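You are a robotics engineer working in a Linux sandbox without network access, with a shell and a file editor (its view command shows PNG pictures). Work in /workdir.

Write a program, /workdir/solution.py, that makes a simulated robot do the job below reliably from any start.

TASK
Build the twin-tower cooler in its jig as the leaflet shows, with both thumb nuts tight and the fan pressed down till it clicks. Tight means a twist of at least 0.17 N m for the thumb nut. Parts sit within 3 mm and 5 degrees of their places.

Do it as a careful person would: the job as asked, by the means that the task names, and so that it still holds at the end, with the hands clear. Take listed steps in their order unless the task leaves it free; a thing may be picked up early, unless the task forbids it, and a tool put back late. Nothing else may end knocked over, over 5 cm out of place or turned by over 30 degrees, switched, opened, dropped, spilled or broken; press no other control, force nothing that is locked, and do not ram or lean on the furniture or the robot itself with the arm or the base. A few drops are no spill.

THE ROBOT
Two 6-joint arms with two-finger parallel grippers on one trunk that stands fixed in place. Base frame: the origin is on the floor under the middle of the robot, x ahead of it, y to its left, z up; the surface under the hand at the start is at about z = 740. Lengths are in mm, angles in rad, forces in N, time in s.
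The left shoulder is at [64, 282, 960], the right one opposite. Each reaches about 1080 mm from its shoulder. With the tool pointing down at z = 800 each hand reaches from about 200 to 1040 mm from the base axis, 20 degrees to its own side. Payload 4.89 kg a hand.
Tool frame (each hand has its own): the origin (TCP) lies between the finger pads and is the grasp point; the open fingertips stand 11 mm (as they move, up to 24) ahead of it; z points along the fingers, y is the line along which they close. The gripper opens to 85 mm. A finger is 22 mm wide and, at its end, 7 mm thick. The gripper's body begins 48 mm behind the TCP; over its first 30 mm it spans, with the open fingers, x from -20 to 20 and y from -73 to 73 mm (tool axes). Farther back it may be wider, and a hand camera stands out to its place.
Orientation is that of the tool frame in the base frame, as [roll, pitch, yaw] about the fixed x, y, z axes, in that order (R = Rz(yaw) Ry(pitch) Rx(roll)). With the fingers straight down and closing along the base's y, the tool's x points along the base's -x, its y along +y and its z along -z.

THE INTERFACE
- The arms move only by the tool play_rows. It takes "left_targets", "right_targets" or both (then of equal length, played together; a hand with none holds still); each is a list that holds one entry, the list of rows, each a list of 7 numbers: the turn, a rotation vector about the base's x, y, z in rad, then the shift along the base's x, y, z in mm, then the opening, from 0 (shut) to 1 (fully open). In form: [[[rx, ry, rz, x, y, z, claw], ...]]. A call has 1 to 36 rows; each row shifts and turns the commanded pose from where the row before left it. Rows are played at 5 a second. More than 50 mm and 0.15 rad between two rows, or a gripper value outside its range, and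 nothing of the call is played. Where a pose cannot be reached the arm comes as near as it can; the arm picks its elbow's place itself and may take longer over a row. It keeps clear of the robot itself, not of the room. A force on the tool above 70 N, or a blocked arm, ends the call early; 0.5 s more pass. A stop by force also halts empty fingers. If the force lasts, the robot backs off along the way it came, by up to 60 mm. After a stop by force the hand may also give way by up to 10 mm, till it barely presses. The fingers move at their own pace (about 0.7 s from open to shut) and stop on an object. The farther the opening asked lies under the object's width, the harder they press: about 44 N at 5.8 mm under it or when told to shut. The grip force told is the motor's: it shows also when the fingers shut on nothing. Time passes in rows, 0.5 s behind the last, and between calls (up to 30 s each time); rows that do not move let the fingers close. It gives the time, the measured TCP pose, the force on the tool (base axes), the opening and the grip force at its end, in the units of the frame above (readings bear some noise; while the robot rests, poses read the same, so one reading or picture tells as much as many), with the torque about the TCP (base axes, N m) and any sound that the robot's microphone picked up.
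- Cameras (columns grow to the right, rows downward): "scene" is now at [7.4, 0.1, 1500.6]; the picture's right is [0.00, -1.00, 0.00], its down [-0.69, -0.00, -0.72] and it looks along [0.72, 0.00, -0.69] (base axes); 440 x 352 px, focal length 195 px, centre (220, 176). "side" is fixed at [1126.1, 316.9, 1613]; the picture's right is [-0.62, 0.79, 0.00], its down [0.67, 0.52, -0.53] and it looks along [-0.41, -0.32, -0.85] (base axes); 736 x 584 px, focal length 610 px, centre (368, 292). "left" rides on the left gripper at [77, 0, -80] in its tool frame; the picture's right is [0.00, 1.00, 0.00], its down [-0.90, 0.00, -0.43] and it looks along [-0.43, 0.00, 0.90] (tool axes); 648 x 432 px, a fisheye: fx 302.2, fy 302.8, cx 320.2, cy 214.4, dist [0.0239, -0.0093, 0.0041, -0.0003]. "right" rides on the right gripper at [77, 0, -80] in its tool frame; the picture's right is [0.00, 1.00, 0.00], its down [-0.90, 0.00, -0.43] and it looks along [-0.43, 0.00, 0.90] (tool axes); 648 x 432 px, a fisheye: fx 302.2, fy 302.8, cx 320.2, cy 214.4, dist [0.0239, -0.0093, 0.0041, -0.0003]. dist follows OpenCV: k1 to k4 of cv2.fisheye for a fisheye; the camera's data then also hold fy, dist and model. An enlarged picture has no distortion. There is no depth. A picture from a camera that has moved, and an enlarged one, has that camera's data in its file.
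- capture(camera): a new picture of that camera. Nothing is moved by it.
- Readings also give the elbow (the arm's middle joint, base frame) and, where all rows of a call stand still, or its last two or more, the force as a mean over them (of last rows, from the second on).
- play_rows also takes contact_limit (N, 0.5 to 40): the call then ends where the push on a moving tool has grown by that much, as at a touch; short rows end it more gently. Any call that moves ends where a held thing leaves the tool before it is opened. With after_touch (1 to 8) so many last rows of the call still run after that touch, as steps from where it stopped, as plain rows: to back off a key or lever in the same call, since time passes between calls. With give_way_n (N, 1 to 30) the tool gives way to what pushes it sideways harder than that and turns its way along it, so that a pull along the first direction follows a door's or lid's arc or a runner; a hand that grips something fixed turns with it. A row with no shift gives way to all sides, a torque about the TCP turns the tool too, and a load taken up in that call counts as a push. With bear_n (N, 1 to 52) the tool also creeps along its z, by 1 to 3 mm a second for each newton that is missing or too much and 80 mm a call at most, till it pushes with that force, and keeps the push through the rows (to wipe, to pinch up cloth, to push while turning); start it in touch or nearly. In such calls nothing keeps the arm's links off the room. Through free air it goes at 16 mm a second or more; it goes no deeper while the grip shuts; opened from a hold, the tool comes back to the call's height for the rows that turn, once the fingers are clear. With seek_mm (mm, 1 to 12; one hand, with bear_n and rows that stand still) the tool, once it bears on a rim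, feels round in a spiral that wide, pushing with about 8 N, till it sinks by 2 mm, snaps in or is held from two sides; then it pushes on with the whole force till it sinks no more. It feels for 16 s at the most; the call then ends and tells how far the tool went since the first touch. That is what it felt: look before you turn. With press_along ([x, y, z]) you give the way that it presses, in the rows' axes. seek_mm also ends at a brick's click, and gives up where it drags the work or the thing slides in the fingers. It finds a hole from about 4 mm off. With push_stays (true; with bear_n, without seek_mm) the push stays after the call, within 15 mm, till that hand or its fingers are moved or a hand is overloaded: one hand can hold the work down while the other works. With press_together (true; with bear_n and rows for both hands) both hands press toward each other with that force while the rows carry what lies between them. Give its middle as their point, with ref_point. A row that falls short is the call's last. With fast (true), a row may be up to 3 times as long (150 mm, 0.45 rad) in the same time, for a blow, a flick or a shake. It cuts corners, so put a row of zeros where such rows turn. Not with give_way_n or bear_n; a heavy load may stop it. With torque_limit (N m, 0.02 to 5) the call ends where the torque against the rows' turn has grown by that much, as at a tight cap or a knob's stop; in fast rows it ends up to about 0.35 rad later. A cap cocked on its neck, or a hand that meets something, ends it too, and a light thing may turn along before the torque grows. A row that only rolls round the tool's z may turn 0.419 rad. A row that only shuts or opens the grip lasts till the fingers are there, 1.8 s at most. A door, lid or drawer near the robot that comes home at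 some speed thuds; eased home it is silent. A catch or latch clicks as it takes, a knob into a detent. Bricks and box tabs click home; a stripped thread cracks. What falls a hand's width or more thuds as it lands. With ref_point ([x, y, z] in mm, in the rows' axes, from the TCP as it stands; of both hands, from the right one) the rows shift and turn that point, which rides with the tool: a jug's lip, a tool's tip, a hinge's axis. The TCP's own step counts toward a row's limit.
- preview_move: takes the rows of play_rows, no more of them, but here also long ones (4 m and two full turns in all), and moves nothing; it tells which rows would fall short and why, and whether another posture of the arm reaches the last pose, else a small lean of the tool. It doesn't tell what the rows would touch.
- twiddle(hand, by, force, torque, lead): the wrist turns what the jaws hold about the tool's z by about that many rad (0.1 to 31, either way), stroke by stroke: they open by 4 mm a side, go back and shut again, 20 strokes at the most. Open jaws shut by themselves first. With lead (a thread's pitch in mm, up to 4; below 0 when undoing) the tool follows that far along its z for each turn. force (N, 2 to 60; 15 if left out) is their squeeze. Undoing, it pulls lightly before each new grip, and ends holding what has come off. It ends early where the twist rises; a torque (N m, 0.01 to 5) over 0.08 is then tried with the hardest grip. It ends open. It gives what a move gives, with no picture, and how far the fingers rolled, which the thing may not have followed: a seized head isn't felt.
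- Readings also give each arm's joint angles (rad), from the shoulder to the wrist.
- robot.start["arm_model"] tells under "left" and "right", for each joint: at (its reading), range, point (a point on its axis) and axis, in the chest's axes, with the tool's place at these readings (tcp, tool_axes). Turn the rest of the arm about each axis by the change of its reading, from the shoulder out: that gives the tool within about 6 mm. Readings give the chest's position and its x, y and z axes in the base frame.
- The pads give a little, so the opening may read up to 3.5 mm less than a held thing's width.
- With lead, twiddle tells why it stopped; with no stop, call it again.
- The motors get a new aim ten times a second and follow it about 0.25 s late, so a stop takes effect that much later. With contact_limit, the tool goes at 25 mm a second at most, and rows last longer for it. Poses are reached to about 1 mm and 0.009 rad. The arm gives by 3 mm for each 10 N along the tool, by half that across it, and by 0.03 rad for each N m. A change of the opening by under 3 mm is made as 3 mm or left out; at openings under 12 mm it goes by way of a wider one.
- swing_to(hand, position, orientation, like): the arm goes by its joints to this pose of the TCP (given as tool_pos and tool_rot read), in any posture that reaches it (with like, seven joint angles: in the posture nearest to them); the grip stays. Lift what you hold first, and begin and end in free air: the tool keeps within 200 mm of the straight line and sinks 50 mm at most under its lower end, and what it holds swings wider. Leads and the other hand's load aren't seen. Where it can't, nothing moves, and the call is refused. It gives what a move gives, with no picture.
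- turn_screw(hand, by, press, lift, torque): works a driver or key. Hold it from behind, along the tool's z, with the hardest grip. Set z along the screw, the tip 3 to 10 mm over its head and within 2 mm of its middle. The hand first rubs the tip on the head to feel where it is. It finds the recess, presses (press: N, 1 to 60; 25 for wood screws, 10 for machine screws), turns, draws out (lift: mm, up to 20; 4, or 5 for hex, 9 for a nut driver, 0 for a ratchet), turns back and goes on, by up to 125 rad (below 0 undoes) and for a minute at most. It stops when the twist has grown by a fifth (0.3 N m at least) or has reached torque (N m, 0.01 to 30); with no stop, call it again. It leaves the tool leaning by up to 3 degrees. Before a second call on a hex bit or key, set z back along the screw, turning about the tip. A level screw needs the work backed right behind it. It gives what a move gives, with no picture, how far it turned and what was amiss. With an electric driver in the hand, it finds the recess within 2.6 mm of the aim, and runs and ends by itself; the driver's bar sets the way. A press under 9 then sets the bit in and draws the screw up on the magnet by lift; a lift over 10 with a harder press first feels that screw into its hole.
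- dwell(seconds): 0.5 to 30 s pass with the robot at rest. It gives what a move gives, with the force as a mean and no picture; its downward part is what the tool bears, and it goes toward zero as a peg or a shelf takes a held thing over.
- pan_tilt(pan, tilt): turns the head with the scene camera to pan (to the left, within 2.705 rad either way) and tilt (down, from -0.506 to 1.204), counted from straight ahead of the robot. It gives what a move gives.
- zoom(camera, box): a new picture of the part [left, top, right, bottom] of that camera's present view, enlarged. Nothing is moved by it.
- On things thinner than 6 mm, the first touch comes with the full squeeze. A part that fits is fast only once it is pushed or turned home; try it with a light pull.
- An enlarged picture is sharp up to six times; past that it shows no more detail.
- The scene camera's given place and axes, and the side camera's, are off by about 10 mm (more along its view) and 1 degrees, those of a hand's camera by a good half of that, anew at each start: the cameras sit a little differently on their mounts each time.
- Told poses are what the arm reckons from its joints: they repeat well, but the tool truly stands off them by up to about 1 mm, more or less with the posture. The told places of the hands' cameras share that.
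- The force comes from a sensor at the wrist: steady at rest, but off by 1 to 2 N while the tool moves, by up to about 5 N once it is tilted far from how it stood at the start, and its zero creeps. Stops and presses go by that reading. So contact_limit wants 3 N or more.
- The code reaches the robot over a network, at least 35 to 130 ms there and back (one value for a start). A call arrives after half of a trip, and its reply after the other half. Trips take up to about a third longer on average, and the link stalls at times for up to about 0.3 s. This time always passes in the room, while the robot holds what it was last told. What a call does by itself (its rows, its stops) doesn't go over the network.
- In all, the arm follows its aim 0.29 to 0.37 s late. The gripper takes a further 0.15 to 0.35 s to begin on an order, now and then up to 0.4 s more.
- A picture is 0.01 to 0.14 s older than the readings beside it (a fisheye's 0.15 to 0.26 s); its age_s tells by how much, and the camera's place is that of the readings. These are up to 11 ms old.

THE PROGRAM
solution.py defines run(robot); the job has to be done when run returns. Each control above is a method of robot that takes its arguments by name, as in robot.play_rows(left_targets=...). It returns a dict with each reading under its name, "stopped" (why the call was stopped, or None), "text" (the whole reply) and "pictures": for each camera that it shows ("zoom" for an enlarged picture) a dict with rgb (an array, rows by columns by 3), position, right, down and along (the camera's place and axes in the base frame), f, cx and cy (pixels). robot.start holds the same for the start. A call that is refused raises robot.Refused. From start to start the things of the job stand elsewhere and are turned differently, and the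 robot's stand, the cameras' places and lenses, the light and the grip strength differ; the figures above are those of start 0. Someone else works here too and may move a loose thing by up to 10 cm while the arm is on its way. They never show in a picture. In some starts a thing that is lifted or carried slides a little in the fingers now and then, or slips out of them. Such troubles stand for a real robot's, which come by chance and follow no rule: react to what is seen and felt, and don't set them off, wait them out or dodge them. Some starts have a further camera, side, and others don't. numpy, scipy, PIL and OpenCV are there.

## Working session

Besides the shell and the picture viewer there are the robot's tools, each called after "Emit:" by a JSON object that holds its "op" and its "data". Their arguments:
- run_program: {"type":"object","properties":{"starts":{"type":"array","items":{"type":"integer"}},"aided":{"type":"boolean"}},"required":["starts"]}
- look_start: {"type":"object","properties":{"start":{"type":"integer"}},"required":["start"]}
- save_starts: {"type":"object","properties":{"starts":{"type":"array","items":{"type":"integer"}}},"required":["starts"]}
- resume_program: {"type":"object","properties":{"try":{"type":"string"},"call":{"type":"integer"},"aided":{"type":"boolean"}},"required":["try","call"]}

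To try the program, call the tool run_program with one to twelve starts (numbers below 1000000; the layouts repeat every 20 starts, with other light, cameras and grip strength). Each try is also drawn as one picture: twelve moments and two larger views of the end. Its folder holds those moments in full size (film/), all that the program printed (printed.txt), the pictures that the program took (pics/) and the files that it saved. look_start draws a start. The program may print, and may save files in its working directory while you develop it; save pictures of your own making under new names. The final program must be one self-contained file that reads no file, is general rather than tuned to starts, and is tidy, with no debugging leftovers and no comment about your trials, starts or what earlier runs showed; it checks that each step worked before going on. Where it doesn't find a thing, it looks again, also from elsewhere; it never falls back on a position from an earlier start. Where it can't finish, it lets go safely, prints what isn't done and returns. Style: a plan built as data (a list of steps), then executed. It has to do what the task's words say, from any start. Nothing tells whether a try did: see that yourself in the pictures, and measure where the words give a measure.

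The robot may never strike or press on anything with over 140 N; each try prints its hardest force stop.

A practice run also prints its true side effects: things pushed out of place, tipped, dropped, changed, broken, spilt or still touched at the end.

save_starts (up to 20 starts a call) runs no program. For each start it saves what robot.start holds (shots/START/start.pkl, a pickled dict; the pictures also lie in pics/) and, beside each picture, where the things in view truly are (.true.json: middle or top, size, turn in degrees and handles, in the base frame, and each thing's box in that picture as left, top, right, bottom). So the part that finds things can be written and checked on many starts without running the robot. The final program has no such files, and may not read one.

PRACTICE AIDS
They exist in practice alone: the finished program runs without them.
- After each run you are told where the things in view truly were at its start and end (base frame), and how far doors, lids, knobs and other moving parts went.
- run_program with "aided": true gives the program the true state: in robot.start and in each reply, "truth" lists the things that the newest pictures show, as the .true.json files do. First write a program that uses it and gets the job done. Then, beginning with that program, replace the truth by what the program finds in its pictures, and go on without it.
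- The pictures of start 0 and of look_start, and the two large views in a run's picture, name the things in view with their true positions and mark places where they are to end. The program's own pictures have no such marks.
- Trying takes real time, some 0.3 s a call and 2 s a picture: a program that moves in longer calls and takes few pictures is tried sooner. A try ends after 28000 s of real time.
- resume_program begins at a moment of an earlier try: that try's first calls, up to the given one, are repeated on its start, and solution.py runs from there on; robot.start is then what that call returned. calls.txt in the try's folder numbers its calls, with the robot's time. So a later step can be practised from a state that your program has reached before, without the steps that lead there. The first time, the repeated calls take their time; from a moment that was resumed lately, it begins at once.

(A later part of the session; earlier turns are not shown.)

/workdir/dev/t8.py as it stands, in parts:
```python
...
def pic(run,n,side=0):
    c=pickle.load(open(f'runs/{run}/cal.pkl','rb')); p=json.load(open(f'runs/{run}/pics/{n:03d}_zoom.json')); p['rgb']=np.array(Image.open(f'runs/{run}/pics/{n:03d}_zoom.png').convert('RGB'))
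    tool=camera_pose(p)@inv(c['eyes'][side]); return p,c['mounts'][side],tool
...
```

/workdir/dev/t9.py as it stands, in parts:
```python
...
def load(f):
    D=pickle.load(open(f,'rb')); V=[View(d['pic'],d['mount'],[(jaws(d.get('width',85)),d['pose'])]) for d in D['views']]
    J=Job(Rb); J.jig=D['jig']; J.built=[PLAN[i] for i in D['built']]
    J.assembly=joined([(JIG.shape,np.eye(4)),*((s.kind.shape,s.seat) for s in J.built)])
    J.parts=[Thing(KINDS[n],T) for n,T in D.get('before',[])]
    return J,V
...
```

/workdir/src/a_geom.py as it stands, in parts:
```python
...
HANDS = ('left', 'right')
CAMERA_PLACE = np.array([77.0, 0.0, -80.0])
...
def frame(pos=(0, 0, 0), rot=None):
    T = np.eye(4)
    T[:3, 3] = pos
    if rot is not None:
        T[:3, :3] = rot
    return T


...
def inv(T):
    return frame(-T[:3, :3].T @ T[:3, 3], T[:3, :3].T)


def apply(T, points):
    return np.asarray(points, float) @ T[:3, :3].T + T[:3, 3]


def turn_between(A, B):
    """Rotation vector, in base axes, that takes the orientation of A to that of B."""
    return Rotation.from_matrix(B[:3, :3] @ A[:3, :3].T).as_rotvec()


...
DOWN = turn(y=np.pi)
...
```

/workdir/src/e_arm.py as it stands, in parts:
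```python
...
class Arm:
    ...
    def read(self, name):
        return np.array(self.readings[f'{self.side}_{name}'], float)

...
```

```bash
cd /workdir && cat src/e_arm.py src/f_plan.py
```

```text
# ---------------------------------------------------------------- the arms

class Setback(Exception):
    """A step did not go as it should."""


def stance(T):
    """A tool pose as six numbers: its turn away from pointing down, and its place."""
    return np.r_[turn_between(DOWN, T), T[:3, 3]]


def between(A, B, step=40.0):
    """Poses from A to B, one row apart, that never wind the wrist through a half turn."""
    a, b = stance(A), stance(B)
    count = int(max(1, np.ceil(distance(A, B) / step), np.ceil(np.linalg.norm((b - a)[:3]) / 0.14)))
    return [shift(*s[3:]) @ turn(*s[:3]) @ DOWN for s in np.linspace(a, b, count + 1)[1:]]


class Arm:
    """One arm with its gripper and camera; `readings` is shared by both arms."""

    def __init__(self, robot, readings, side):
        self.robot, self.readings, self.side = robot, readings, side
        self.sign = 1 if side == 'left' else -1
        self.shoulder = np.add(robot.start['chest position'], robot.start['arm_model'][side]['point'][0])
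        self.home = shift(450, self.sign * 480, 1100) @ DOWN
        self.lens, self.mount = robot.start['pictures'][side], np.eye(4)
        self.opening, self.offset = 85.0, np.zeros(3)
        self.eye = frame(CAMERA_PLACE, (inv(self.pose) @ camera_pose(self.lens))[:3, :3])
        self.offset = apply(self.pose, CAMERA_PLACE) - self.lens['position']

    def read(self, name):
        return np.array(self.readings[f'{self.side}_{name}'], float)

    @property
    def pose(self):
        return frame(self.read('tool_pos') - self.offset, Rotation.from_euler('xyz', self.read('tool_rot')).as_matrix())

    @property
    def width(self):
        return float(self.read('gripper_width'))

    def wrist(self, T):
        """For tool poses: how far the elbow is stretched (mm; infinite out of range), and points along the wrist."""
        along = T[..., :3, 2]
        centre = T[..., :3, 3] - 242 * along
        dx, dy, _ = np.moveaxis(centre - self.shoulder, -1, 0)
        pan = np.arctan2(dy, dx) + self.sign * np.arcsin(134 / np.maximum(np.hypot(dx, dy), 134))
        side = np.stack([-np.sin(pan), np.cos(pan), 0 * pan], -1)
        outward = unit(np.cross(along, side))
        first = centre - 100 * outward
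        forearm = first + self.sign * 134 * side
        stretch = np.linalg.norm(forearm - self.shoulder, axis=-1)
        fine = (stretch > 230) & (np.abs((along * side).sum(-1)) < 0.9) & ((T[..., :3, 0] * outward).sum(-1) < 0.94)
        fine &= (np.einsum('...ij,ij', T[..., :3, :3], DOWN[:3, :3]) > -0.4) & (first[..., 2] > TABLE + 90)
        return np.where(fine, stretch, np.inf), np.stack([centre, first, (first + forearm) / 2, forearm], -2)

    def reaches(self, *poses):
        return self.wrist(np.array(poses))[0].max() < STRETCH

    def call(self, control, **arguments):
        reply = getattr(self.robot, control)(**arguments)
        self.readings.update(reply)
        return reply

    def row(self, spin=(0, 0, 0), way=(0, 0, 0)):
        return [*map(float, spin), *map(float, way), float(np.clip(self.opening / 85, 0, 1))]

    def rows(self, goals, step=40.0):
        poses = [self.pose]
        for goal in goals:
            poses += between(poses[-1], goal, step)
        return [self.row(turn_between(A, B), (B - A)[:3, 3]) for A, B in zip(poses, poses[1:])]

    def play(self, rows, **options):
        """Play rows; gives why they were stopped, or None."""
        for first in range(0, len(rows), 36):
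            stopped = self.call('play_rows', **{f'{self.side}_targets': [rows[first:first + 36]]}, **options)['stopped']
            if stopped:
                return stopped

    def go(self, *goals, step=40.0):
        stopped = self.play(self.rows(goals, step) + [self.row()] * 2)
        if not stopped and distance(self.pose, goals[-1]) > 2.5:
            stopped = self.play(self.rows(goals[-1:], 10) + [self.row()] * 2)
        if stopped or distance(self.pose, goals[-1]) > 8:
            raise Setback(f'the {self.side} arm did not get there ({stopped})')

    def feel(self, *goals, step=5.0, limit=8.0):
        """Move gently, and stop at a touch."""
        return self.play(self.rows(goals, step), contact_limit=limit)

    def slide(self, level, near=1.0):
        """Move gently up or down to a level; after a touch go on from where the arm has given way, while that gains ground."""
        for _ in range(8):
            before = self.pose[2, 3]
            stopped = self.feel(raised(self.pose, level - before), step=3)
            if not stopped or abs(self.pose[2, 3] - level) < near or abs(self.pose[2, 3] - before) < 0.7:
                break

    def grip(self, opening):
        self.opening = opening
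        self.play([self.row()])
        self.play([self.row()] * 2)

    def viewpoint(self, point, away, yaw):
        """A tool pose within reach from which the camera sees a point from about above."""
        across = np.cross(unit((point - self.shoulder) * (1, 1, 0)), Z)
        for lean in np.arange(0, 0.9, 0.1):
            R = turn(*lean * across) @ turn(z=yaw) @ DOWN
            T = shift(*point) @ R @ shift(*-(CAMERA_PLACE + away * unit(np.array([-0.15, 0, 1]))))
            if self.reaches(T):
                return T
        raise Setback(f'the {self.side} camera cannot get to see a place')

    def zoom(self, box):
        picture = self.call('zoom', camera=self.side, box=[int(v) for v in box])['pictures']['zoom']
        return View(picture, self.mount, [(jaws(round(self.width)), self.pose)])

    def look(self, points):
        """An enlarged picture of the place where these points are."""
        uv = project(self.lens, self.pose @ self.eye @ self.mount, points)
        size = np.array(self.lens['rgb'].shape[1::-1])
        half = np.minimum(np.maximum(np.ptp(uv, axis=0).max() / 2 + 20, 90), size / 2)
        middle = np.clip((uv.min(0) + uv.max(0)) / 2, half, size - half)
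        return self.zoom([*(middle - half), *(middle + half)])


# ---------------------------------------------------------------- choosing grips

class Thing:
    def __init__(self, kind, pose):
        self.kind, self.pose = kind, pose


Grip = collections.namedtuple('Grip', 'arm pose width')
Move = collections.namedtuple('Move', 'grip goal final')
GRIP_ROOM = 10


@functools.lru_cache(None)
def grips(kind):
    """Tool poses in a thing's frame that pinch it, with their widths and how poor a hold each gives."""
    poses, widths, costs = [], [], []
    for (point, axis, width), sign, angle, (bite, cost) in itertools.product(
            kind.pinches, (1, -1), np.arange(24) * np.pi / 12, ((12, 0), (8, 0.2), (5, 0.5), (3, 0.9))):
        along = turn(*angle * axis)[:3, :3] @ -Z
        T = frame(point + (bite - fingertip(width)) * along, np.column_stack([np.cross(sign * axis, along), sign * axis, along]))
        if clearance(jaws(width + 2), T, [(kind.shape, np.eye(4))], 1) > 0.3:
            poses.append(T), widths.append(width), costs.append(cost)
    return np.array(poses), np.array(widths), np.array(costs)


def room(arm, T, width, obstacles, far):
    """Least gap between a posed hand, with its wrist, and the table or the obstacles."""
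    far = min(far, apply(T, jaws(width).points)[:, 2].min() - TABLE - 1, apply(T, WRIST.points)[:, 2].min() - TABLE - 5)
    far = clearance(WRIST, T, obstacles, clearance(jaws(width), T, obstacles, far))
    links = arm.wrist(T)[1]
    return min([far, *(shape.gap(apply(inv(U), links), 100) - 65 for shape, U in obstacles)])


def grip_room(grip, kind, T, obstacles):
    """Least gap, up to 6 mm, as the hand comes to a thing or leaves it, with it or without."""
    tool, wide, gap = T @ grip.pose, min(85, grip.width + GRIP_ROOM), 6.0
    for back in (0, 20, 45):
        gap = room(grip.arm, drawn_back(tool, back), wide, obstacles, gap)
        if gap < 1 or clearance(jaws(wide), drawn_back(tool, back), [(kind.shape, T)], 1) < 0.3:
            return 0.0
    for up in (0, 25, 60):
        gap = room(grip.arm, raised(tool, up), grip.width, obstacles, gap) if gap >= 1 else gap
    return gap


def strain(arm, tools, lift):
    """How awkward tool poses are for an arm that must also draw back and rise from them; infinite out of reach."""
    stretch = np.max([arm.wrist(T)[0] for T in (tools, drawn_back(tools, 60), raised(tools, lift))], 0)
    tilt = np.arccos(np.clip(-tools[..., 2, 2], -1, 1))
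    twist = 1 + tools[..., 0, 0]
    cost = (tilt / 0.3) ** 2 + 0.25 * twist + np.maximum(np.minimum(stretch, 900) - 700, 0) / 100
    return np.where((stretch < STRETCH) & (tilt < 1.6), cost, np.inf)


def next_move(arms, part, goals, stops, obstacles, lift):
    """First move of the best way to bring a part to one of the goals, by way of stops on the table if need be."""
    poses, widths, costs = grips(part.kind)
    options = [Grip(arm, T, width) for arm in arms for T, width in zip(poses, widths)]
    places = np.array([part.pose, *goals, *stops])
    ends = slice(1, 1 + len(goals))
    lifts = [60] + [lift] * len(goals) + [60] * len(stops)
    cost = np.array([np.hstack([strain(arm, T @ poses, up) + costs / 2 for arm in arms]) for T, up in zip(places, lifts)])
    mix = np.sqrt(np.arange(2, 18)).reshape(4, 4)
    tags = np.array([np.hstack([(T @ poses * mix).sum((1, 2)) + widths + arm.sign for arm in arms]) for T in places])
    cost[ends] *= 2
    toll = 4 + 0.5 * (((places @ np.r_[part.kind.shape.middle, 1])[:, 2] - TABLE) / 15) ** 2
    toll[ends] = 0
    checked = np.zeros(cost.shape, bool)
    for _ in range(1500):
        best, ways = np.where(np.arange(len(places)) == 0, 0, np.inf), [[] for _ in places]
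        for _ in range(4 if len(stops) else 1):
            onward = best[:, None] + cost
            onward[ends] = np.inf
            total = onward.min(0) + cost + toll[:, None]
            sources, held, before = onward.argmin(0), total.argmin(1), list(ways)
            for n in np.flatnonzero(total.min(1) < best):
                best[n], ways[n] = total[n, held[n]], before[sources[held[n]]] + [(sources[held[n]], held[n]), (n, held[n])]
        end = 1 + best[ends].argmin()
        if not np.isfinite(best[end]):
            return None
        if all(checked[key] for key in ways[end]):
            n, g = ways[end][1]
            return Move(options[g], places[n], n == end)
        for n, g in ways[end]:
            if not checked[n, g]:
                gap, same = grip_room(options[g], part.kind, places[n], obstacles), np.abs(tags - tags[n, g]) < 1e-6
                cost[same] += 1.5 * (1 - gap / 6) ** 2 if gap >= 1 else np.inf
                checked |= same
```

```bash
cd /workdir && cat src/g_job.py
```

```text
# ---------------------------------------------------------------- the job

@dataclasses.dataclass(eq=False)
class Step:
    """An action on a part whose place in the jig is `seat`. It comes in from `entry` above, and may stay `proud`."""
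    action: object
    kind: Kind
    seat: np.ndarray
    entry: float = 0
    proud: float = 0


@dataclasses.dataclass
class Load:
    """A part in the fingers: its pose in the tool frame, and the tool's pose when it was gripped."""
    part: Thing
    grip: Grip
    held: np.ndarray
    origin: np.ndarray


STROKE = 0.415
HOVER = 18
JIG_SLACK = np.array([1, 1, 0.3, 0.001, 0.001, 0.003])


class Job:
    """What is known of the bench, and the actions that the plan is made of."""

    def __init__(self, robot):
        readings = dict(robot.start)
        self.arms = [Arm(robot, readings, side) for side in HANDS]
        self.arm, self.load = self.arms[0], None
        self.jig, self.assembly, self.built = None, JIG.shape, []
        self.fixtures, self.parts, self.bare = [], [], None

    # -------- knowing where things are

    def obstacles(self, but=None):
        return [(self.assembly, self.jig), *((t.kind.shape, t.pose) for t in self.fixtures + self.parts if t is not but)]

    def sweep(self, stands):
        """Pictures of the table from above, half by each hand."""
        views = []
        for arm in self.arms:
            self.use(arm)
            arm.opening = 85
            for x, y, z, pitch in stands:
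                self.travel(shift(x, arm.sign * y, z) @ turn(y=pitch) @ DOWN)
                views.append(arm.zoom([170, 0, 470, 300]))
        return views

    def circle(self, middle, points):
        """Close pictures of some points from three sides."""
        views = []
        for away, yaw in ((300, 1.3), (240, 0), (300, -1.3)):
            self.travel(self.arm.viewpoint(middle, away, yaw))
            views.append(self.arm.look(points))
        return views

    def calibrate(self, views):
        """Find the jig and, from views all round it, how each camera sits on its hand."""
        guesses = Search(views).guesses(JIG, 0)
        if not guesses:
            raise Setback('the jig is not to be seen')
        found = []
        for arm in self.arms[::-1]:
            self.use(arm)
            jig = guesses[0]
            views += self.circle(jig[:3, 3] + (0, 0, 20), apply(jig, 1.1 * JIG.shape.points))
            own = [view for view in views if view.mount is arm.mount]
            for reach in (14, 6, 6, 2):
                jig, quality = fit(JIG.shape, jig, own, [8, 8, 0, 0, 0, 0.1], reach, mount_free=[5, 5, 9, 0.01, 0.01, 0.01])
            if quality < 0.45:
                raise Setback('the jig is not seen clearly')
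            found.append(jig)
        self.jig = found[-1]

    def take_stock(self, views):
        """Find the fixtures and the loose parts: where they were, in their usual rest, or anyhow. Gives what is missing."""
        steps = [step for step in PLAN if step.action is Job.mount and step not in self.built]
        missing = collections.Counter([LEAFLET, HOLDER, REST, *(step.kind for step in steps)])
        search, before, found = Search(views, [(self.assembly, self.jig)]), self.fixtures + self.parts, []

        def as_before(kind):
            return search.at_hints(kind, [t.pose for t in before if t.kind is kind])

        def as_usual(kind):
            slots = [t.pose @ shift(0, y, 8) for t in found for y in (-44, -22, 22, 44) if (t.kind, kind) == (HOLDER, PIPE)]
            return search.at_hints(kind, slots) if slots else search.at_rest(kind)

        def anyhow(kind):
            seats = [self.jig @ raised(step.seat, up) for step in steps if step.kind is kind for up in np.arange(0, step.entry, 12)]
            return search.anyhow(kind, seats) if kind.pinches else search.at_rest(kind)

        for way, least in ((as_before, 0.44), (as_usual, 0.44), (anyhow, 0.33)):
            for kind in (kind for kind in (LEAFLET, HOLDER, PIPE, FAN, REST, COVER, PACK, CLAMP, BASE, NUT) if missing[kind]):
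                poses = search.accept(kind, way(kind), missing[kind], least if kind.pinches else least - 0.1)
                found += [Thing(kind, T) for T in poses]
                missing[kind] -= len(poses)
        self.fixtures, self.parts = [t for t in found if not t.kind.pinches], [t for t in found if t.kind.pinches]
        self.bare = search.bare() * search.mat
        return [kind for kind in missing.elements() if kind.pinches]

    def survey(self):
        """Look the table over; where a part is missing, look again from elsewhere."""
        views = self.sweep([(520, 400, 1100, 0), (830, 400, 1100, -0.2), (830, 130, 1100, -0.2), (520, 130, 1100, 0)])
        if self.jig is None:
            self.calibrate(views)
        if self.take_stock(views):
            views += self.sweep([(640, 520, 1060, 0), (700, 270, 1040, 0), (680, 0, 1040, 0), (440, 200, 1040, 0)])
            self.use(self.arms[0])
            self.take_stock(views + self.circle(self.jig[:3, 3] + (0, 0, 90), apply(self.jig, JIG_ROOM.points)))

    def stops(self, part):
        """Poses on free parts of the mat in which a part can be set down."""
        free = self.bare.copy()
        for shape, T in self.obstacles(part):
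            cells = (apply(T, shape.points)[:, 1::-1] - MAT[0, 0, ::-1]) / CELL
            cv2.fillConvexPoly(free, cv2.convexHull(cells.astype(np.int32)), 0)
        spare = CELL * cv2.distanceTransform(np.pad(free, 1), cv2.DIST_L2, 5)[1:-1, 1:-1] - part.kind.shape.radius
        merit = np.minimum(spare, 50) - 0.12 * np.linalg.norm(MAT - (self.jig[:2, 3] - (120, 0)), axis=2)
        merit[(spare < 8) | (MAT[..., 0] > 900)] = -np.inf
        poses = []
        for _ in range(6):
            cell = np.unravel_index(merit.argmax(), merit.shape)
            if np.isfinite(merit[cell]):
                poses += [shift(*MAT[cell], TABLE) @ turn(z=yaw) @ shift(*-apply(rest, part.kind.shape.middle)[:2]) @ rest
                          for rest in part.kind.rests for yaw in np.arange(12) * np.pi / 6]
            merit[np.linalg.norm(MAT - MAT[cell], axis=2) < 120] = -np.inf
        return poses

    # -------- moving about

    def use(self, arm):
        """Go on with this arm; the other waits aside."""
        for other in self.arms:
            if other is not arm and distance(other.pose, other.home) > 20:
                self.arm = other
                self.travel(other.home)
        self.arm = arm

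    def travel(self, goal):
        """Rise as far as is needed to pass over everything, go across, and come down to the goal."""
        arm, start = self.arm, self.arm.pose
        obstacles = self.obstacles(self.load and self.load.part) if self.jig is not None else []
        moving = [(jaws(round(arm.width)), np.eye(4)), (WRIST, np.eye(4))]
        if self.load:
            moving += [(self.load.part.kind.shape, shift(z=slid) @ self.load.held) for slid in (0, 12)]

        def free(T):
            return room(arm, T, round(arm.width), obstacles, 15) >= 15 and all(
                apply(T @ U, shape.points)[:, 2].min() > TABLE + 55 and clearance(shape, T @ U, obstacles, 15) >= 15 for shape, U in moving)

        for level in np.arange(min(start[2, 3], goal[2, 3]), 1160, 15):
            ends = [raised(T, max(0, level - T[2, 3])) for T in (start, goal)]
            if all(free(T) for T in ends + between(*ends, 30)):
                return arm.go(*ends, goal)
        raise Setback('there is no free way')

    # -------- handling parts

    def pick(self, part, grip):
        arm, shape = grip.arm, part.kind.shape
        self.use(arm)
        arm.opening = min(85, grip.width + GRIP_ROOM)
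        self.travel(drawn_back(part.pose @ grip.pose, 60))
        view = arm.look(apply(part.pose, shape.middle + 1.2 * (shape.points - shape.middle)))
        lean = 0 if part.kind.lies_level(part.pose) else 0.02
        T, quality = locate(shape, part.pose, view, [2, 2, 0.3, lean, lean, 0.03], [10, 10, 0, 0, 0, 0.15], self.obstacles(part))
        if quality < 0.45:
            self.parts.remove(part)
            raise Setback(f'the {part.kind.name} is not where it was')
        part.pose, tool = T, T @ grip.pose
        arm.go(drawn_back(tool, 45))
        arm.feel(tool)
        if distance(arm.pose, tool) > 3:
            raise Setback(f'the fingers met something on their way to the {part.kind.name}')
        arm.grip(max(0, grip.width - 8))
        if not -4.5 < arm.width - grip.width < 2.5:
            raise Setback(f'the fingers missed the {part.kind.name}')
        off = inv(arm.pose) @ tool
        self.load = Load(part, grip, shift(off[0, 3], 0, off[2, 3]) @ turn(y=off[0, 2]) @ inv(grip.pose), arm.pose)
        if arm.feel(raised(arm.pose, 45 if part.kind is PIPE else 15), limit=15):
            raise Setback(f'the {part.kind.name} did not come free')

    def line_up(self, goal, entry, on_jig):
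        """Bring the load over its goal, going by pictures that show both; gives the tool's pose at the goal."""
        arm, load, kind = self.arm, self.load, self.load.part.kind
        jig, seat = self.jig, inv(self.jig) @ goal
        self.travel(raised(goal @ inv(load.held), entry + HOVER))
        for _ in range(3):
            tool = arm.pose
            view = arm.look(np.vstack([apply(tool @ load.held, kind.shape.points), apply(goal, 1.3 * kind.shape.points)]))
            T, quality = locate(kind.shape, tool @ load.held, view, [0.4, 0.3, 0.2, 0.003, 0.003, 0.005], [12, 0, 18, 0, 0.3, 0],
                                [(self.assembly, jig)], tool)
            if on_jig:
                jig = fit(self.assembly, jig, [view], JIG_SLACK, 3, [(kind.shape, T)])[0]
            load.held, goal = inv(tool) @ T, jig @ seat
            over, grip = raised(goal @ inv(load.held), entry + HOVER), load.grip._replace(pose=inv(load.held))
            if distance(over, tool) < 3 and angle_between(over, tool) < 0.04 and quality > 0.4:
                return goal @ grip.pose
            if quality < 0.4 or not arm.reaches(over) or not grip_room(grip, kind, goal, self.obstacles(load.part)):
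                break
            arm.go(raised(over, 4), over)
        raise Setback(f'the {kind.name} does not sit right in the fingers')

    def let_go(self):
        self.arm.grip(min(85, self.load.grip.width + GRIP_ROOM))
        self.load = None
        self.arm.go(drawn_back(self.arm.pose, 45), step=15)

    def set_down(self, goal):
        part, tool = self.load.part, self.line_up(goal, 12, False)
        self.arm.go(raised(tool, 20))
        self.arm.feel(raised(tool, -3), step=3, limit=4)
        part.pose = goal
        self.let_go()

    def insert(self, step, goal):
        """Lower the load into its seat; where it meets something early, lift it and try a little to the side."""
        arm = self.arm
        for aside in ((0, 0), (0, 0), (1.2, 0), (-1.2, 0), (0, 1.2), (0, -1.2)):
            tool = shift(*aside) @ self.line_up(goal, step.entry, True)
            arm.go(raised(tool, step.entry + 12))
            arm.slide(tool[2, 3] - 2, step.proud + 3)
            self.check_hold()
            if arm.pose[2, 3] - tool[2, 3] < step.proud + 3.2:
                self.load.part.pose = goal
                return self.let_go()
            arm.slide(tool[2, 3] + step.entry + HOVER)
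        raise Setback(f'the {step.kind.name} does not go in')

    def check_hold(self):
        if self.arm.width < self.load.grip.width - 5:
            raise Setback(f'the {self.load.part.kind.name} slipped out of the fingers')

    def set_aside(self, part):
        move = next_move(self.arms, part, [T for T in self.stops(part) if T[2, 2] < 0.5 or part.kind is not FAN], [], self.obstacles(part), 60)
        if move is None:
            raise Setback(f'the {part.kind.name} is in the way and cannot be gripped')
        self.pick(part, move.grip)
        self.set_down(move.goal)

    def seated(self, step, T, proud):
        """Whether a part in this pose sits in the seat of a step."""
        off = inv(self.jig @ step.seat) @ T
        return (np.hypot(*off[:2, 3]) < 2.5 + 2.5 * (proud > 0 and step.kind is FAN) and -2.5 < off[2, 3] < proud + 2.5
                and min(angle_between(off, A) for A in step.kind.alike) < 0.07 + np.pi / 24 * (step.kind is NUT))

    def inspect(self, step, T):
        """The pose that a part near its seat is seen in, or None."""
        shape, rest = step.kind.shape, joined([(JIG.shape, np.eye(4)), *((s.kind.shape, s.seat) for s in self.built if s.seat is not step.seat)])
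        view = self.arm.look(apply(T, shape.middle + 1.5 * (shape.points - shape.middle)))
        jig = fit(rest, self.jig, [view], JIG_SLACK, 3, [(shape, T)])[0]
        T, quality = locate(shape, jig @ inv(self.jig) @ T, view, [0.7, 0.7, 0.4, 0.005, 0.005, 0.02], [5, 5, 12, 0, 0, 0], [(rest, jig)])
        return self.jig @ inv(jig) @ T if quality > 0.35 else None

    def recover(self):
        """Put back what is held, take the hand clear, and look the table over afresh."""
        arm = self.arm
        if self.load and arm.width > self.load.grip.width - 5:
            if distance(arm.pose, self.load.origin) > 20:
                self.travel(raised(self.load.origin, 50))
            arm.feel(raised(self.load.origin, -2), step=3, limit=5)
            self.let_go()
        self.load = None
        arm.grip(min(85, arm.width + GRIP_ROOM) if arm.opening < arm.width - 2 else arm.opening)
        if arm.pose[2, 3] < TABLE + 220:
            arm.feel(drawn_back(arm.pose, 40), limit=20)

    # -------- the actions

    def mount(self, step):
        """Bring a part of the step's kind into its seat."""
        seats = [self.jig @ step.seat @ A for A in step.kind.alike]
        for _ in range(8):
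            spares = sorted((p for p in self.parts if p.kind is step.kind), key=lambda p: distance(p.pose, seats[0]))
            if not spares:
                raise Setback(f'no {step.kind.name} is to be seen')
            if self.seated(step, spares[0].pose, step.proud):
                self.parts.remove(spares[0])
                self.built.append(step)
                self.assembly = joined([(JIG.shape, np.eye(4)), *((s.kind.shape, s.seat) for s in self.built)])
                return
            stray = [p for p in self.parts if p is not spares[0] and clearance(p.kind.shape, p.pose, [(JIG_ROOM, self.jig)], 1) < 0]
            if stray:
                self.set_aside(stray[0])
                continue
            plans = ((p, next_move(self.arms, p, seats, self.stops(p), self.obstacles(p), step.entry + 25)) for p in spares)
            part, move = next((plan for plan in plans if plan[1]), (spares[0], None))
            if move is None:
                others = [p for p in self.parts if p is not part and distance(p.pose, part.pose) < 130]
                if not others:
                    raise Setback(f'the {step.kind.name} cannot be gripped')
                self.set_aside(min(others, key=lambda p: distance(p.pose, part.pose)))
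                continue
            self.pick(part, move.grip)
            if not move.final:
                self.set_down(move.goal)
                continue
            self.insert(step, move.goal)
            part.pose = self.inspect(step, raised(move.goal, max(0, step.proud - 1.5)))
            if part.pose is None or not self.seated(step, part.pose, step.proud):
                self.parts.remove(part)
                raise Setback(f'the {step.kind.name} is not seen in its seat')
        raise Setback(f'the {step.kind.name} does not get to its seat')

    def over(self, point, width, yaws):
        """Take the better arm above a point of the assembly; gives the tool's pose with the fingertips there."""
        tools = np.array([self.jig @ shift(*point) @ turn(z=yaw) @ DOWN @ shift(z=-fingertip(width)) for yaw in yaws])
        costs = np.array([strain(arm, tools, 70) + 0.3 * (arm is not self.arm) for arm in self.arms])
        arm, tool = np.unravel_index(costs.argmin(), costs.shape)
        if not np.isfinite(costs.min()):
            raise Setback('the jig is out of reach')
        self.use(self.arms[arm])
        self.arm.opening = width
        self.travel(raised(tools[tool], 45))
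        view = self.arm.look(apply(self.jig, self.assembly.points))
        return fit(self.assembly, self.jig, [view], JIG_SLACK, 3)[0] @ inv(self.jig) @ tools[tool]

    def straddle(self, step):
        """Lower the open fingers round a nut, turned back for a stroke that passes clear of the pipes."""
        tool = self.over(apply(step.seat, (0, 0, 13)), 34, (STROKE, STROKE + np.pi))
        self.arm.go(raised(tool, 25))
        self.arm.feel(tool, step=3)
        if distance(self.arm.pose, tool) > 2.5:
            raise Setback('the fingers do not get round the thumb nut')
        return tool

    def run_down(self, step):
        """Turn a nut down its stud until it bears."""
        self.straddle(step)
        arm, rows = self.arm, []
        for arm.opening, way in ((16, -1), (34, 1)) * 4:
            rows += [arm.row(), *[arm.row((0, 0, way * STROKE))] * 2, arm.row()]
        bears = any(arm.play(rows, torque_limit=0.1) for _ in range(16))
        arm.grip(34)
        arm.go(raised(arm.pose, 45), step=15)
        T = self.inspect(step, self.jig @ step.seat)
        if not bears or T is None or not self.seated(step, T, 0):
            raise Setback('the thumb nut has not run down')

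    def tighten(self, step):
        tool, arm = self.straddle(step), self.arm
        for _ in range(6):
            tight = 'torque asked' in str(arm.call('twiddle', hand=arm.side, by=0.8, lead=1.0, torque=0.26)['stopped'])
            arm.grip(34)
            if tight:
                return arm.go(raised(arm.pose, 45), step=15)
            arm.go(tool)
        raise Setback('the thumb nut does not get tight')

    def press(self, step):
        """Push the fan down by its tab until it clicks."""
        tool, arm = self.over(apply(step.seat, (0, 0, 105.6)), 0, (0, np.pi)), self.arm
        arm.go(raised(tool, 14))
        arm.feel(raised(tool, -2), step=2, limit=5)
        clicked = any('snap' in str(arm.call('play_rows', **{f'{arm.side}_targets': [[arm.row()] * 10]}, bear_n=force).get('heard'))
                      for force in (15, 30, 42, 52))
        arm.go(raised(tool, 45), step=15)
        T = self.inspect(step, self.jig @ step.seat)
        if not clicked or T is None or not self.seated(step, T, 0):
            raise Setback('the fan has not clicked home')


NUT_SEATS = [shift(0, y, 30) for y in (33, -33)]
FAN_SEAT = shift(z=30)
PLAN = [
    Step(Job.mount, BASE, shift(z=10), entry=16),
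    *(Step(Job.mount, PIPE, shift(0, y, 15.5), entry=47) for y in (11, -11)),
    Step(Job.mount, CLAMP, shift(z=20), entry=28),
    *(step for seat in NUT_SEATS for step in (Step(Job.mount, NUT, seat, entry=18, proud=7.5), Step(Job.run_down, NUT, seat))),
    *(Step(Job.tighten, NUT, seat) for seat in NUT_SEATS),
    *(Step(Job.mount, PACK, shift(x, 0, z), entry=131 - z) for z in (54, 84) for x in (46, -46)),
    *(Step(Job.mount, COVER, shift(x, 0, 114), entry=17) for x in (46, -46)),
    Step(Job.mount, FAN, FAN_SEAT, entry=82, proud=3.5),
    Step(Job.press, FAN, FAN_SEAT),
]


def run(robot):
    job, done, setbacks, informed = Job(robot), 0, 0, False
    while done < len(PLAN) and setbacks < 6:
        try:
            if not informed:
                job.recover()
                job.survey()
                informed = True
            PLAN[done].action(job, PLAN[done])
            done, setbacks = done + 1, 0
        except (Setback, robot.Refused) as setback:
            print(f'Setback: {setback}')
            setbacks, informed = setbacks + 1, False
    try:
        job.recover()
        job.use(None)
    except (Setback, robot.Refused) as setback:
        print(f'The hands could not be parked: {setback}')
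    left = dict.fromkeys(f'{step.action.__name__.replace("_", " ")} {step.kind.name}' for step in PLAN[done:])
    print('Not done: ' + ', '.join(left) if left else 'The cooler is built.')
```

```bash
cd /workdir && cat dev/dbg.py dev/dbg2.py && ls runs | tail -15 && ls shots | head -40 && python - <<'E'
import pickle,glob,numpy as np
__name__='x'
exec(open('src/a_geom.py').read())
for d in sorted(glob.glob('shots/*'),key=lambda s:int(s.split('/')[1])):
    s=pickle.load(open(d+'/start.pkl','rb'))
    out=[]
    for side in HANDS:
        T=frame(s[side+'_tool_pos'],Rotation.from_euler('xyz',s[side+'_tool_rot']).as_matrix())
        p=s['pictures'][side]
        C=frame(p['position'],Rotation.from_matrix(np.column_stack([p[k] for k in('right','down','along')])).as_matrix())
        E=inv(T)@C
        out.append((E[:3,3].round(1),E[:3,2].round(3)))
    print(d,out)
E
```

```text
import pickle, time
np.set_printoptions(precision=2,suppress=True,linewidth=170)
def overlay(shape,T,view,others=(),im=None):
    if im is None: im=np.ascontiguousarray(view.picture['rgb']).copy()
    e=Edges(shape,T,view,1,others)
    if len(e.local):
        m,t=e.match(T,0.2)
        for (u,v),tt in zip(e.uv,t):
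            cv2.circle(im,(int(u*16),int(v*16)),16,(0,255,255) if tt>0.5 else (255,0,255),-1,cv2.LINE_AA,4)
    return im
NPIC=[0]
def show(tag,view,*posed):
    im=None
    for i,(s,T) in enumerate(posed): im=overlay(s,T,view,posed[:i]+posed[i+1:],im)
    NPIC[0]+=1; cv2.imwrite(f'v{NPIC[0]:03d}_{tag.replace(" ","_")}.jpg',im[:,:,::-1])
def P6(T): return f'{T[:3,3]} {np.degrees(Rotation.from_matrix(T[:3,:3]).as_rotvec())}'
LOG=open('log.txt','a')
def log(*a): print(*a,file=LOG,flush=True)
_call=Arm.call
def call(self,control,**a):
    t=time.time(); r=_call(self,control,**a)
    opts={k:v for k,v in a.items() if not k.endswith('targets')}; n=len(a.get(self.side+'_targets',[[]])[0])
    if control!='zoom':
        log(f'  [{r.get("time_s")}] {self.side[0]} {control[:4]} n={n} {opts or ""} -> {stance(self.pose)[3:].round(1)} {np.degrees(stance(self.pose)[:3]).round(1)} F{self.read("contact_force")} M{self.read("ft_torque")[2]} w{self.width} g{self.read("grasp_force")}',(r['stopped'] or '')[:90],{k:v for k,v in r.items() if not k.startswith(('left_','right_','chest','head','text','time_s','stopped','pictures','truth')) and 'joints allow' not in k} or '')
    return r
Arm.call=call
NAME={id(k.shape):k.name for k in (JIG,BASE,PIPE,CLAMP,NUT,PACK,COVER,FAN,HOLDER,REST,LEAFLET)}
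import sys
JOB=[None]
_fit=fit
def fit(shape,T,views,free,reach=3.0,others=(),mount_free=None):
    U,q=_fit(shape,T,views,free,reach,others,mount_free)
    f=sys._getframe(1); caller=f.f_code.co_name
    if caller in('<genexpr>','<listcomp>'): caller=f.f_back.f_code.co_name
    if caller=='locate': QS.append(round(float(q),2))
    elif caller!='refined':
        m=apply(U,shape.middle)-apply(T,shape.middle); nm=NAME.get(id(shape),'asm')
        if caller=='over': show(caller+'_'+nm,views[0],(shape,U))
        log(f'    fit {caller} {nm} q={q:.2f} moved {m.round(1)} {np.degrees(turn_between(T,U)).round(1)}',f'pic {NPIC[0]}' if caller=='over' else '')
    return U,q
QS=[]
_locate=locate
def locate(shape,T,view,slack,span,others=(),about=None):
    QS.clear(); t=time.time()
    U,q=_locate(shape,T,view,slack,span,others,about)
    caller=sys._getframe(1).f_code.co_name; nm=NAME.get(id(shape),'asm'); m=apply(U,shape.middle)-apply(T,shape.middle)
    show(caller+'_'+nm,view,(shape,U),*[o for o in others if id(o[0]) not in NAME or o[0] is JIG.shape])
    log(f'    locate {caller} {nm} q={q:.2f} {QS} moved {m.round(1)} {np.degrees(turn_between(T,U)).round(1)} pic {NPIC[0]} {time.time()-t:.1f}s')
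    pic=dict(view.picture); pic['rgb']=cv2.imencode('.jpg',np.asarray(pic['rgb']),[cv2.IMWRITE_JPEG_QUALITY,98])[1]
    pickle.dump(dict(caller=caller,name=nm,T=T,U=U,q=q,pic=pic,mount=view.mount,tool=view.blockers[0][1],width=round(JOB[0].arm.width),slack=slack,span=span,about=about,
        others=[(NAME.get(id(s),'asm'),V) for s,V in others],built=[PLAN.index(s) for s in JOB[0].built]),open(f'loc{NPIC[0]:03d}.pkl','wb'))
    return U,q
def traced(name):
    f=getattr(Job,name)
    def g(self,*a,**k):
        JOB[0]=self
        t=time.time(); what=[x.kind.name for x in a if hasattr(x,'kind')]
        log(f'> {name}',*what)
        before=[(x.kind.name,x.pose) for x in self.fixtures+self.parts]
        try: r=f(self,*a,**k)
        except Setback as e:
            if not hasattr(e,'told'): log('!! SETBACK',e); e.told=1
            raise
        if name=='take_stock':
            log('  stock',*[f'{t.kind.name[-5:]}{apply(t.pose,t.kind.shape.middle).round().astype(int)}t{np.degrees(np.arccos(t.pose[2,2].clip(-1,1))):.0f}' for t in self.fixtures+self.parts],'MISSING',[k.name for k in r],f'{time.time()-t:.0f}s')
            NPIC[0]+=1
            pickle.dump(dict(views=[dict(pic=dict(v.picture),side=[x.side for x in self.arms if x.mount is v.mount][0],pose=v.blockers[0][1],mount=v.mount,width=round(2*v.blockers[0][0].solids[0].low[1])) for v in a[0]],before=before,jig=self.jig,built=[PLAN.index(s) for s in self.built]),open(f'stock{NPIC[0]:03d}.pkl','wb'))
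        if name=='calibrate': pickle.dump(dict(jig=self.jig,mounts=[x.mount for x in self.arms],offsets=[x.offset for x in self.arms],eyes=[x.eye for x in self.arms]),open('cal.pkl','wb'))
        return r
    g.__name__=name
    setattr(Job,name,g)
    for s in PLAN:
        if s.action is f: s.action=g
for n in 'survey calibrate take_stock pick set_down insert set_aside recover mount run_down tighten press'.split(): traced(n)
_nm=next_move
def next_move(arms,part,goals,stops,obstacles,lift):
    t=time.time(); m=_nm(arms,part,goals,stops,obstacles,lift)
    log('  plan',part.kind.name,m and f'{m.grip.arm.side} w{m.grip.width} from {stance(part.pose@m.grip.pose)[3:].round()} {np.degrees(stance(part.pose@m.grip.pose)[:3]).round()} to {stance(m.goal@m.grip.pose)[3:].round(1)} {np.degrees(stance(m.goal@m.grip.pose)[:3]).round()} final={m.final}',f'{time.time()-t:.1f}s')
    return m
017_start122
017_start125
017_start127
018_start130
018_start131
018_start132
018_start133
018_start134
018_start135
018_start136
018_start137
018_start138
018_start139
018_start140
018_start144
0
1
10
11
12
13
14
15
16
17
18
19
2
20
21
22
23
24
3
36
4
40
41
5
6
7
8
9
shots/0 [(array([ 77.4,  -0. , -80.4]), array([-0.43 , -0.001,  0.903])), (array([ 78. ,   0.3, -79.9]), array([-0.43 ,  0.001,  0.903]))]
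shots/1 [(array([ 77.2,   0.4, -80.2]), array([-0.429, -0.001,  0.903])), (array([ 76.5,   1.1, -79.8]), array([-0.43 , -0.001,  0.903]))]
shots/2 [(array([ 76.6,  -0.3, -80.1]), array([-0.431, -0.002,  0.902])), (array([ 77.4,  -1.1, -79.9]), array([-0.431, -0.001,  0.903]))]
shots/3 [(array([ 77.6,  -0.3, -79.9]), array([-0.43 , -0.002,  0.903])), (array([ 78. ,   0.6, -79.9]), array([-0.429, -0.001,  0.903]))]
shots/4 [(array([ 76.8,  -0.3, -80.3]), array([-0.429,  0.001,  0.903])), (array([ 77.2,  -0.9, -80. ]), array([-0.43 , -0.001,  0.903]))]
shots/5 [(array([ 76.7,   0.8, -79.9]), array([-0.431, -0.001,  0.903])), (array([ 75.7,  -0.1, -80.1]), array([-0.43 ,  0.001,  0.903]))]
shots/6 [(array([ 77.3,  -0.4, -80. ]), array([-0.431, -0.002,  0.902])), (array([ 78.,  -0., -80.]), array([-0.431, -0.001,  0.902]))]
shots/7 [(array([ 76.5,  -0.3, -80.4]), array([-0.431, -0.001,  0.902])), (array([ 77.4,  -1.2, -80.1]), array([-0.432, -0.001,  0.902]))]
shots/8 [(array([ 76.6,  -0.6, -79.9]), array([-0.429,  0.   ,  0.903])), (array([ 77.9,   0.2, -79.9]), array([-0.43 , -0.001,  0.903]))]
shots/9 [(array([ 76.6,  -0.2, -80.2]), array([-0.429, -0.   ,  0.903])), (array([ 77.7,  -0.7, -79.9]), array([-0.43 ,  0.001,  0.903]))]
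shots/10 [(array([ 76.6,  -0.3, -80.2]), array([-0.43 , -0.   ,  0.903])), (array([ 78.8,  -0.8, -78.9]), array([-0.431, -0.001,  0.902]))]
shots/11 [(array([ 76.8,   0.1, -80.1]), array([-0.43 ,  0.   ,  0.903])), (array([ 76. ,  -0.4, -80.3]), array([-0.431, -0.001,  0.902]))]
shots/12 [(array([ 77.3,  -0.1, -80.1]), array([-0.43 ,  0.002,  0.903])), (array([ 77.8,   0.9, -80.1]), array([-0.43 ,  0.   ,  0.903]))]
shots/13 [(array([ 76.6,   0. , -79.9]), array([-0.431,  0.   ,  0.902])), (array([ 76.5,  -1.2, -80. ]), array([-0.431,  0.001,  0.902]))]
shots/14 [(array([ 76.8,   0.5, -80. ]), array([-0.43 ,  0.001,  0.903])), (array([ 76.1,   0.4, -80. ]), array([-0.43 , -0.001,  0.903]))]
shots/15 [(array([ 76.8,  -0.2, -80.2]), array([-0.43 ,  0.002,  0.903])), (array([ 77. ,  -0.8, -79.7]), array([-0.43 ,  0.002,  0.903]))]
shots/16 [(array([ 76.8,  -0.2, -80. ]), array([-0.43 , -0.001,  0.903])), (array([ 77.4,  -0.9, -80.1]), array([-0.43 , -0.   ,  0.903]))]
shots/17 [(array([ 77.1,   0.3, -80.3]), array([-0.431, -0.001,  0.902])), (array([ 76.4,   1. , -80.3]), array([-0.43 , -0.001,  0.903]))]
shots/18 [(array([ 76.7,   0.1, -80.2]), array([-0.43 , -0.002,  0.903])), (array([ 76.1,  -0.8, -79.9]), array([-0.429, -0.001,  0.903]))]
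shots/19 [(array([ 77.8,   0.4, -80.1]), array([-0.431,  0.   ,  0.902])), (array([ 75.5,   1. , -76.9]), array([-0.43 ,  0.002,  0.903]))]
shots/20 [(array([ 76.8,   0.4, -80.2]), array([-0.431, -0.   ,  0.902])), (array([ 75.9,   0.1, -80. ]), array([-0.43 ,  0.001,  0.903]))]
shots/21 [(array([ 76.6,   0.7, -80.4]), array([-0.429, -0.002,  0.903])), (array([ 75.8,   0.2, -80. ]), array([-0.429, -0.   ,  0.903]))]
shots/22 [(array([ 76.3,  -0.1, -80.3]), array([-0.429,  0.002,  0.903])), (array([ 76.9,  -0.4, -79.8]), array([-0.429,  0.003,  0.903]))]
shots/23 [(array([ 77. ,  -0.7, -80.2]), array([-0.431,  0.   ,  0.902])), (array([ 77.8,  -0.3, -79.7]), array([-0.43 , -0.001,  0.903]))]
shots/24 [(array([ 76.4,   0.4, -80.1]), array([-0.432, -0.001,  0.902])), (array([ 76.2,  -0.9, -79.4]), array([-0.432, -0.001,  0.902]))]
shots/36 [(array([ 76.7,   0.3, -79.9]), array([-0.431,  0.001,  0.902])), (array([ 76.3,   0.2, -79.9]), array([-0.431,  0.002,  0.902]))]
shots/40 [(array([ 76.7,   0.4, -80.3]), array([-0.431,  0.   ,  0.902])), (array([ 75.9,  -0.6, -80. ]), array([-0.431, -0.   ,  0.902]))]
shots/41 [(array([ 77.2,  -0.3, -80.1]), array([-0.431, -0.001,  0.903])), (array([ 77.8,  -0.4, -80. ]), array([-0.429, -0.   ,  0.903]))]
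```

```bash
cd /workdir && python - <<'E'
import pickle,glob,numpy as np
__name__='x'
exec(open('src/a_geom.py').read())
np.set_printoptions(precision=2,suppress=True,linewidth=170)
for run in ['018_start133','018_start130']:
    cal=pickle.load(open(f'runs/{run}/cal.pkl','rb'))
    print(run,cal['offsets'],[m[:3,3] for m in cal['mounts']])
    f=sorted(glob.glob(f'runs/{run}/stock*.pkl'))[0]
    d=pickle.load(open(f,'rb'))
    for v in d['views']:
        p=v['pic']; T=v['pose'].copy(); off=cal['offsets'][HANDS.index(v['side'])]; T[:3,3]+=off
        C=frame(p['position'],Rotation.from_matrix(np.column_stack([p[k] for k in('right','down','along')])).as_matrix())
        print(v['side'],T[:3,3],np.degrees(turn_between(DOWN,T)).round(),'tool frame',(inv(T)@C)[:3,3],'base',apply(T,CAMERA_PLACE)-C[:3,3])
E
head -20 runs/018_start133/log.txt; ls runs/018_start133/ | head -30; ls runs/018_start133/pics | head
```

```text
018_start133 [array([-3.5 ,  0.29,  6.4 ]), array([-0.6 ,  1.07,  0.1 ])] [array([  7.62,   2.08, -21.1 ]), array([2.01, 0.54, 4.09])]
left [ 516.1  399.8 1105.9] [ 0. -0. -0.] tool frame [ 73.5   -0.01 -73.7 ] base [-3.5   0.01  6.3 ]
left [ 826.9  400.7 1106.6] [  0. -11.  -0.] tool frame [ 73.05   0.21 -73.8 ] base [-5.1  -0.23  5.3 ]
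left [ 826.6  130.4 1106.8] [ -0. -12.   0.] tool frame [ 73.7    0.23 -73.66] base [-4.51 -0.2   5.54]
left [ 515.5  130.7 1105.9] [0. 0. 0.] tool frame [ 73.55  -0.07 -73.55] base [-3.44  0.03  6.45]
right [ 520.  -398.2 1099.7] [-0.  0. -0.] tool frame [ 76.5   -0.97 -80.2 ] base [-0.5   0.97 -0.2 ]
right [ 829.2 -399.4 1100. ] [  0. -11.   0.] tool frame [ 76.36  -0.75 -79.79] base [-0.67  0.75  0.08]
right [ 829.5 -129.5 1099.9] [  0. -11.   0.] tool frame [ 76.46  -0.85 -79.81] base [-0.57  0.85  0.08]
right [ 518.9 -128.8 1099.7] [-0. -0. -0.] tool frame [ 76.34  -0.78 -80.14] base [-0.66  0.78 -0.14]
right [687.6 -17.5 977.2] [ 0. -0. 74.] tool frame [ 77.48  -0.99 -80.15] base [-0.82  0.73 -0.15]
right [720.6 -48.4 917. ] [-0.  0.  0.] tool frame [ 76.21  -1.23 -80.12] base [-0.8   1.22 -0.12]
right [688.1 -80.8 977. ] [  0.  -0. -75.] tool frame [ 75.85   0.25 -80.05] base [-0.54  1.05 -0.05]
left [685.1 -18.5 982.5] [-0. -0. 74.] tool frame [ 73.93  -0.75 -73.5 ] base [-1.55 -2.75  6.5 ]
left [717.8 -49.2 923.3] [-0.  0. -0.] tool frame [ 73.57   0.07 -73.83] base [-3.4  -0.05  6.18]
left [684.7 -80.8 983.3] [ -0.  -0. -74.] tool frame [ 73.74   0.47 -73.67] base [-1.34  3.04  6.31]
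018_start130 [array([ 0.1 ,  0.36, -0.5 ]), array([ 0.8 , -0.24, -0.1 ])] [array([-0.48, -1.41,  3.54]), array([-1.34, -2.08,  8.91])]
left [ 519.8  400.7 1099.7] [-0.  0. -0.] tool frame [ 77.36  -0.36 -80.35] base [ 0.36  0.35 -0.35]
left [ 830.9  400.  1099.3] [  0. -11.  -0.] tool frame [ 77.45   0.12 -80.3 ] base [ 0.5  -0.12 -0.2 ]
left [ 829.7  130.7 1099.5] [ -0. -11.   0.] tool frame [ 77.12  -0.15 -79.92] base [0.1  0.15 0.1 ]
left [ 520.8  130.8 1099.4] [ 0. -0. -0.] tool frame [ 77.5   -0.2  -80.09] base [ 0.5   0.2  -0.09]
right [ 520.9 -399.9 1099.9] [-0.  0. -0.] tool frame [ 77.8    0.04 -80.  ] base [ 0.8  -0.04 -0.  ]
right [ 830.7 -400.1 1100.1] [  0. -11.  -0.] tool frame [ 77.81   0.08 -80.06] base [ 0.8  -0.08  0.1 ]
right [ 830.1 -130.  1100.2] [  0. -11.  -0.] tool frame [ 77.61  -0.02 -80.02] base [0.6  0.02 0.1 ]
right [ 520.6 -130.4 1100.1] [ 0. -0.  0.] tool frame [ 77.66   0.42 -79.93] base [ 0.66 -0.41  0.07]
right [694.5 130.4 976. ] [-0. -0. 74.] tool frame [ 76.57   0.91 -80.  ] base [ 0.76 -0.66  0.01]
right [728.2  99.9 917.4] [0. 0. 0.] tool frame [ 77.9    0.28 -79.8 ] base [ 0.9  -0.28  0.2 ]
right [693.7  68.6 975.9] [  0.  -0. -75.] tool frame [ 77.5   -0.61 -79.86] base [ 0.72 -0.32  0.14]
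left [693.7 131.9 975.5] [ 0.  0. 75.] tool frame [ 77.09   0.13 -80.2 ] base [ 0.15  0.06 -0.2 ]
left [727.3 100.1 917.1] [-0.  0.  0.] tool frame [ 77.72  -0.24 -80.09] base [ 0.72  0.24 -0.09]
left [693.1  69.1 975.8] [ -0.  -0. -74.] tool frame [ 76.58  -0.2  -80.45] base [ 0.08  0.45 -0.45]
> recover
  [1.6] l play n=1  -> [ 597.9  186.9 1043.3] [ 0. -0. -0.] F[ 0.  -0.3  0.1] M0.01 w85.1 g0.0  
  [2.7] l play n=2  -> [ 597.9  186.9 1043.3] [ 0. -0. -0.] F[ 0.2  0.1 -0.1] M0.0 w85.1 g0.0  
> survey
  [5.3] r play n=9  -> [ 449.7 -479.8 1100.1] [-0.   0.  -0.1] F[0.  0.5 0.2] M0.01 w85.1 g0.0  
  [8.0] l play n=10  -> [ 519.6  399.5 1099.5] [ 0. -0. -0.] F[ 0.3  0.  -0.3] M-0.01 w85.1 g0.1  
  [11.3] l play n=12  -> [ 830.4  400.4 1100.2] [  0.2 -11.4  -0. ] F[-0.4  0.5 -0.4] M-0.02 w85.1 g0.0  
  [14.4] l play n=11  -> [ 830.1  130.1 1100.4] [ -0.3 -11.7   0.1] F[-0.1  1.1  0. ] M-0.04 w85.1 g0.1  
  [17.6] l play n=12  -> [ 519.   130.4 1099.5] [0.3 0.1 0.1] F[ 0.1  0.3 -0.2] M0.0 w85.1 g0.1  
  [21.1] l play n=13  -> [ 450.   479.3 1100.5] [-0.  0. -0.] F[-0.1  0.4 -0.2] M0.0 w85.1 g0.1  
  [23.2] r play n=7  -> [ 520.6 -399.3 1099.6] [-0.   0.  -0.1] F[ 0.  -0.1  0.5] M0.01 w85.1 g0.0  
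  [26.5] r play n=12  -> [ 829.8 -400.5 1099.9] [  0.1 -11.3   0.2] F[-0.4  0.5  0.3] M-0.01 w85.1 g0.0  
  [29.6] r play n=11  -> [ 830.1 -130.6 1099.8] [  0.1 -11.3   0.2] F[-0.8  0.1 -0.3] M0.01 w85.1 g0.1  
  [32.9] r play n=12  -> [ 519.5 -129.9 1099.6] [-0.1 -0.4 -0.3] F[-0.3  0.4  0.5] M0.02 w85.1 g0.1  
> calibrate
  [37.4] r play n=14  -> [688.2 -18.6 977.1] [ 0.1 -0.1 74.3] F[-0.3 -0.2  0. ] M0.02 w85.1 g0.1  
  [41.1] r play n=14  -> [721.2 -49.5 916.9] [-0.1  0.3  0.4] F[0.1 0.1 0.6] M0.02 w85.1 g0.1  
  [44.7] r play n=14  -> [688.7 -81.9 976.9] [  0.   -0.2 -74.6] F[ 0.3  0.4 -0.1] M0.01 w85.1 g0.1  
    fit calibrate jig q=0.77 moved [ 0.7 -1.8  0. ] [ 0.  0. -0.] 
    fit calibrate jig q=0.77 moved [-0.  0.  0.] [0. 0. 0.] 
cal.pkl
calls.txt
film
film.png
loc002.pkl
loc003.pkl
loc004.pkl
loc005.pkl
loc006.pkl
loc007.pkl
loc008.pkl
loc009.pkl
loc010.pkl
loc011.pkl
loc012.pkl
loc013.pkl
loc014.pkl
loc016.pkl
loc018.pkl
loc020.pkl
loc022.pkl
loc024.pkl
log.txt
pics
printed.txt
solution.py
stock001.pkl
stock015.pkl
stock017.pkl
stock019.pkl
000_left.json
000_left.png
000_right.json
000_right.png
000_scene.json
000_scene.png
000_side.json
000_side.png
006_zoom.json
006_zoom.png
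```

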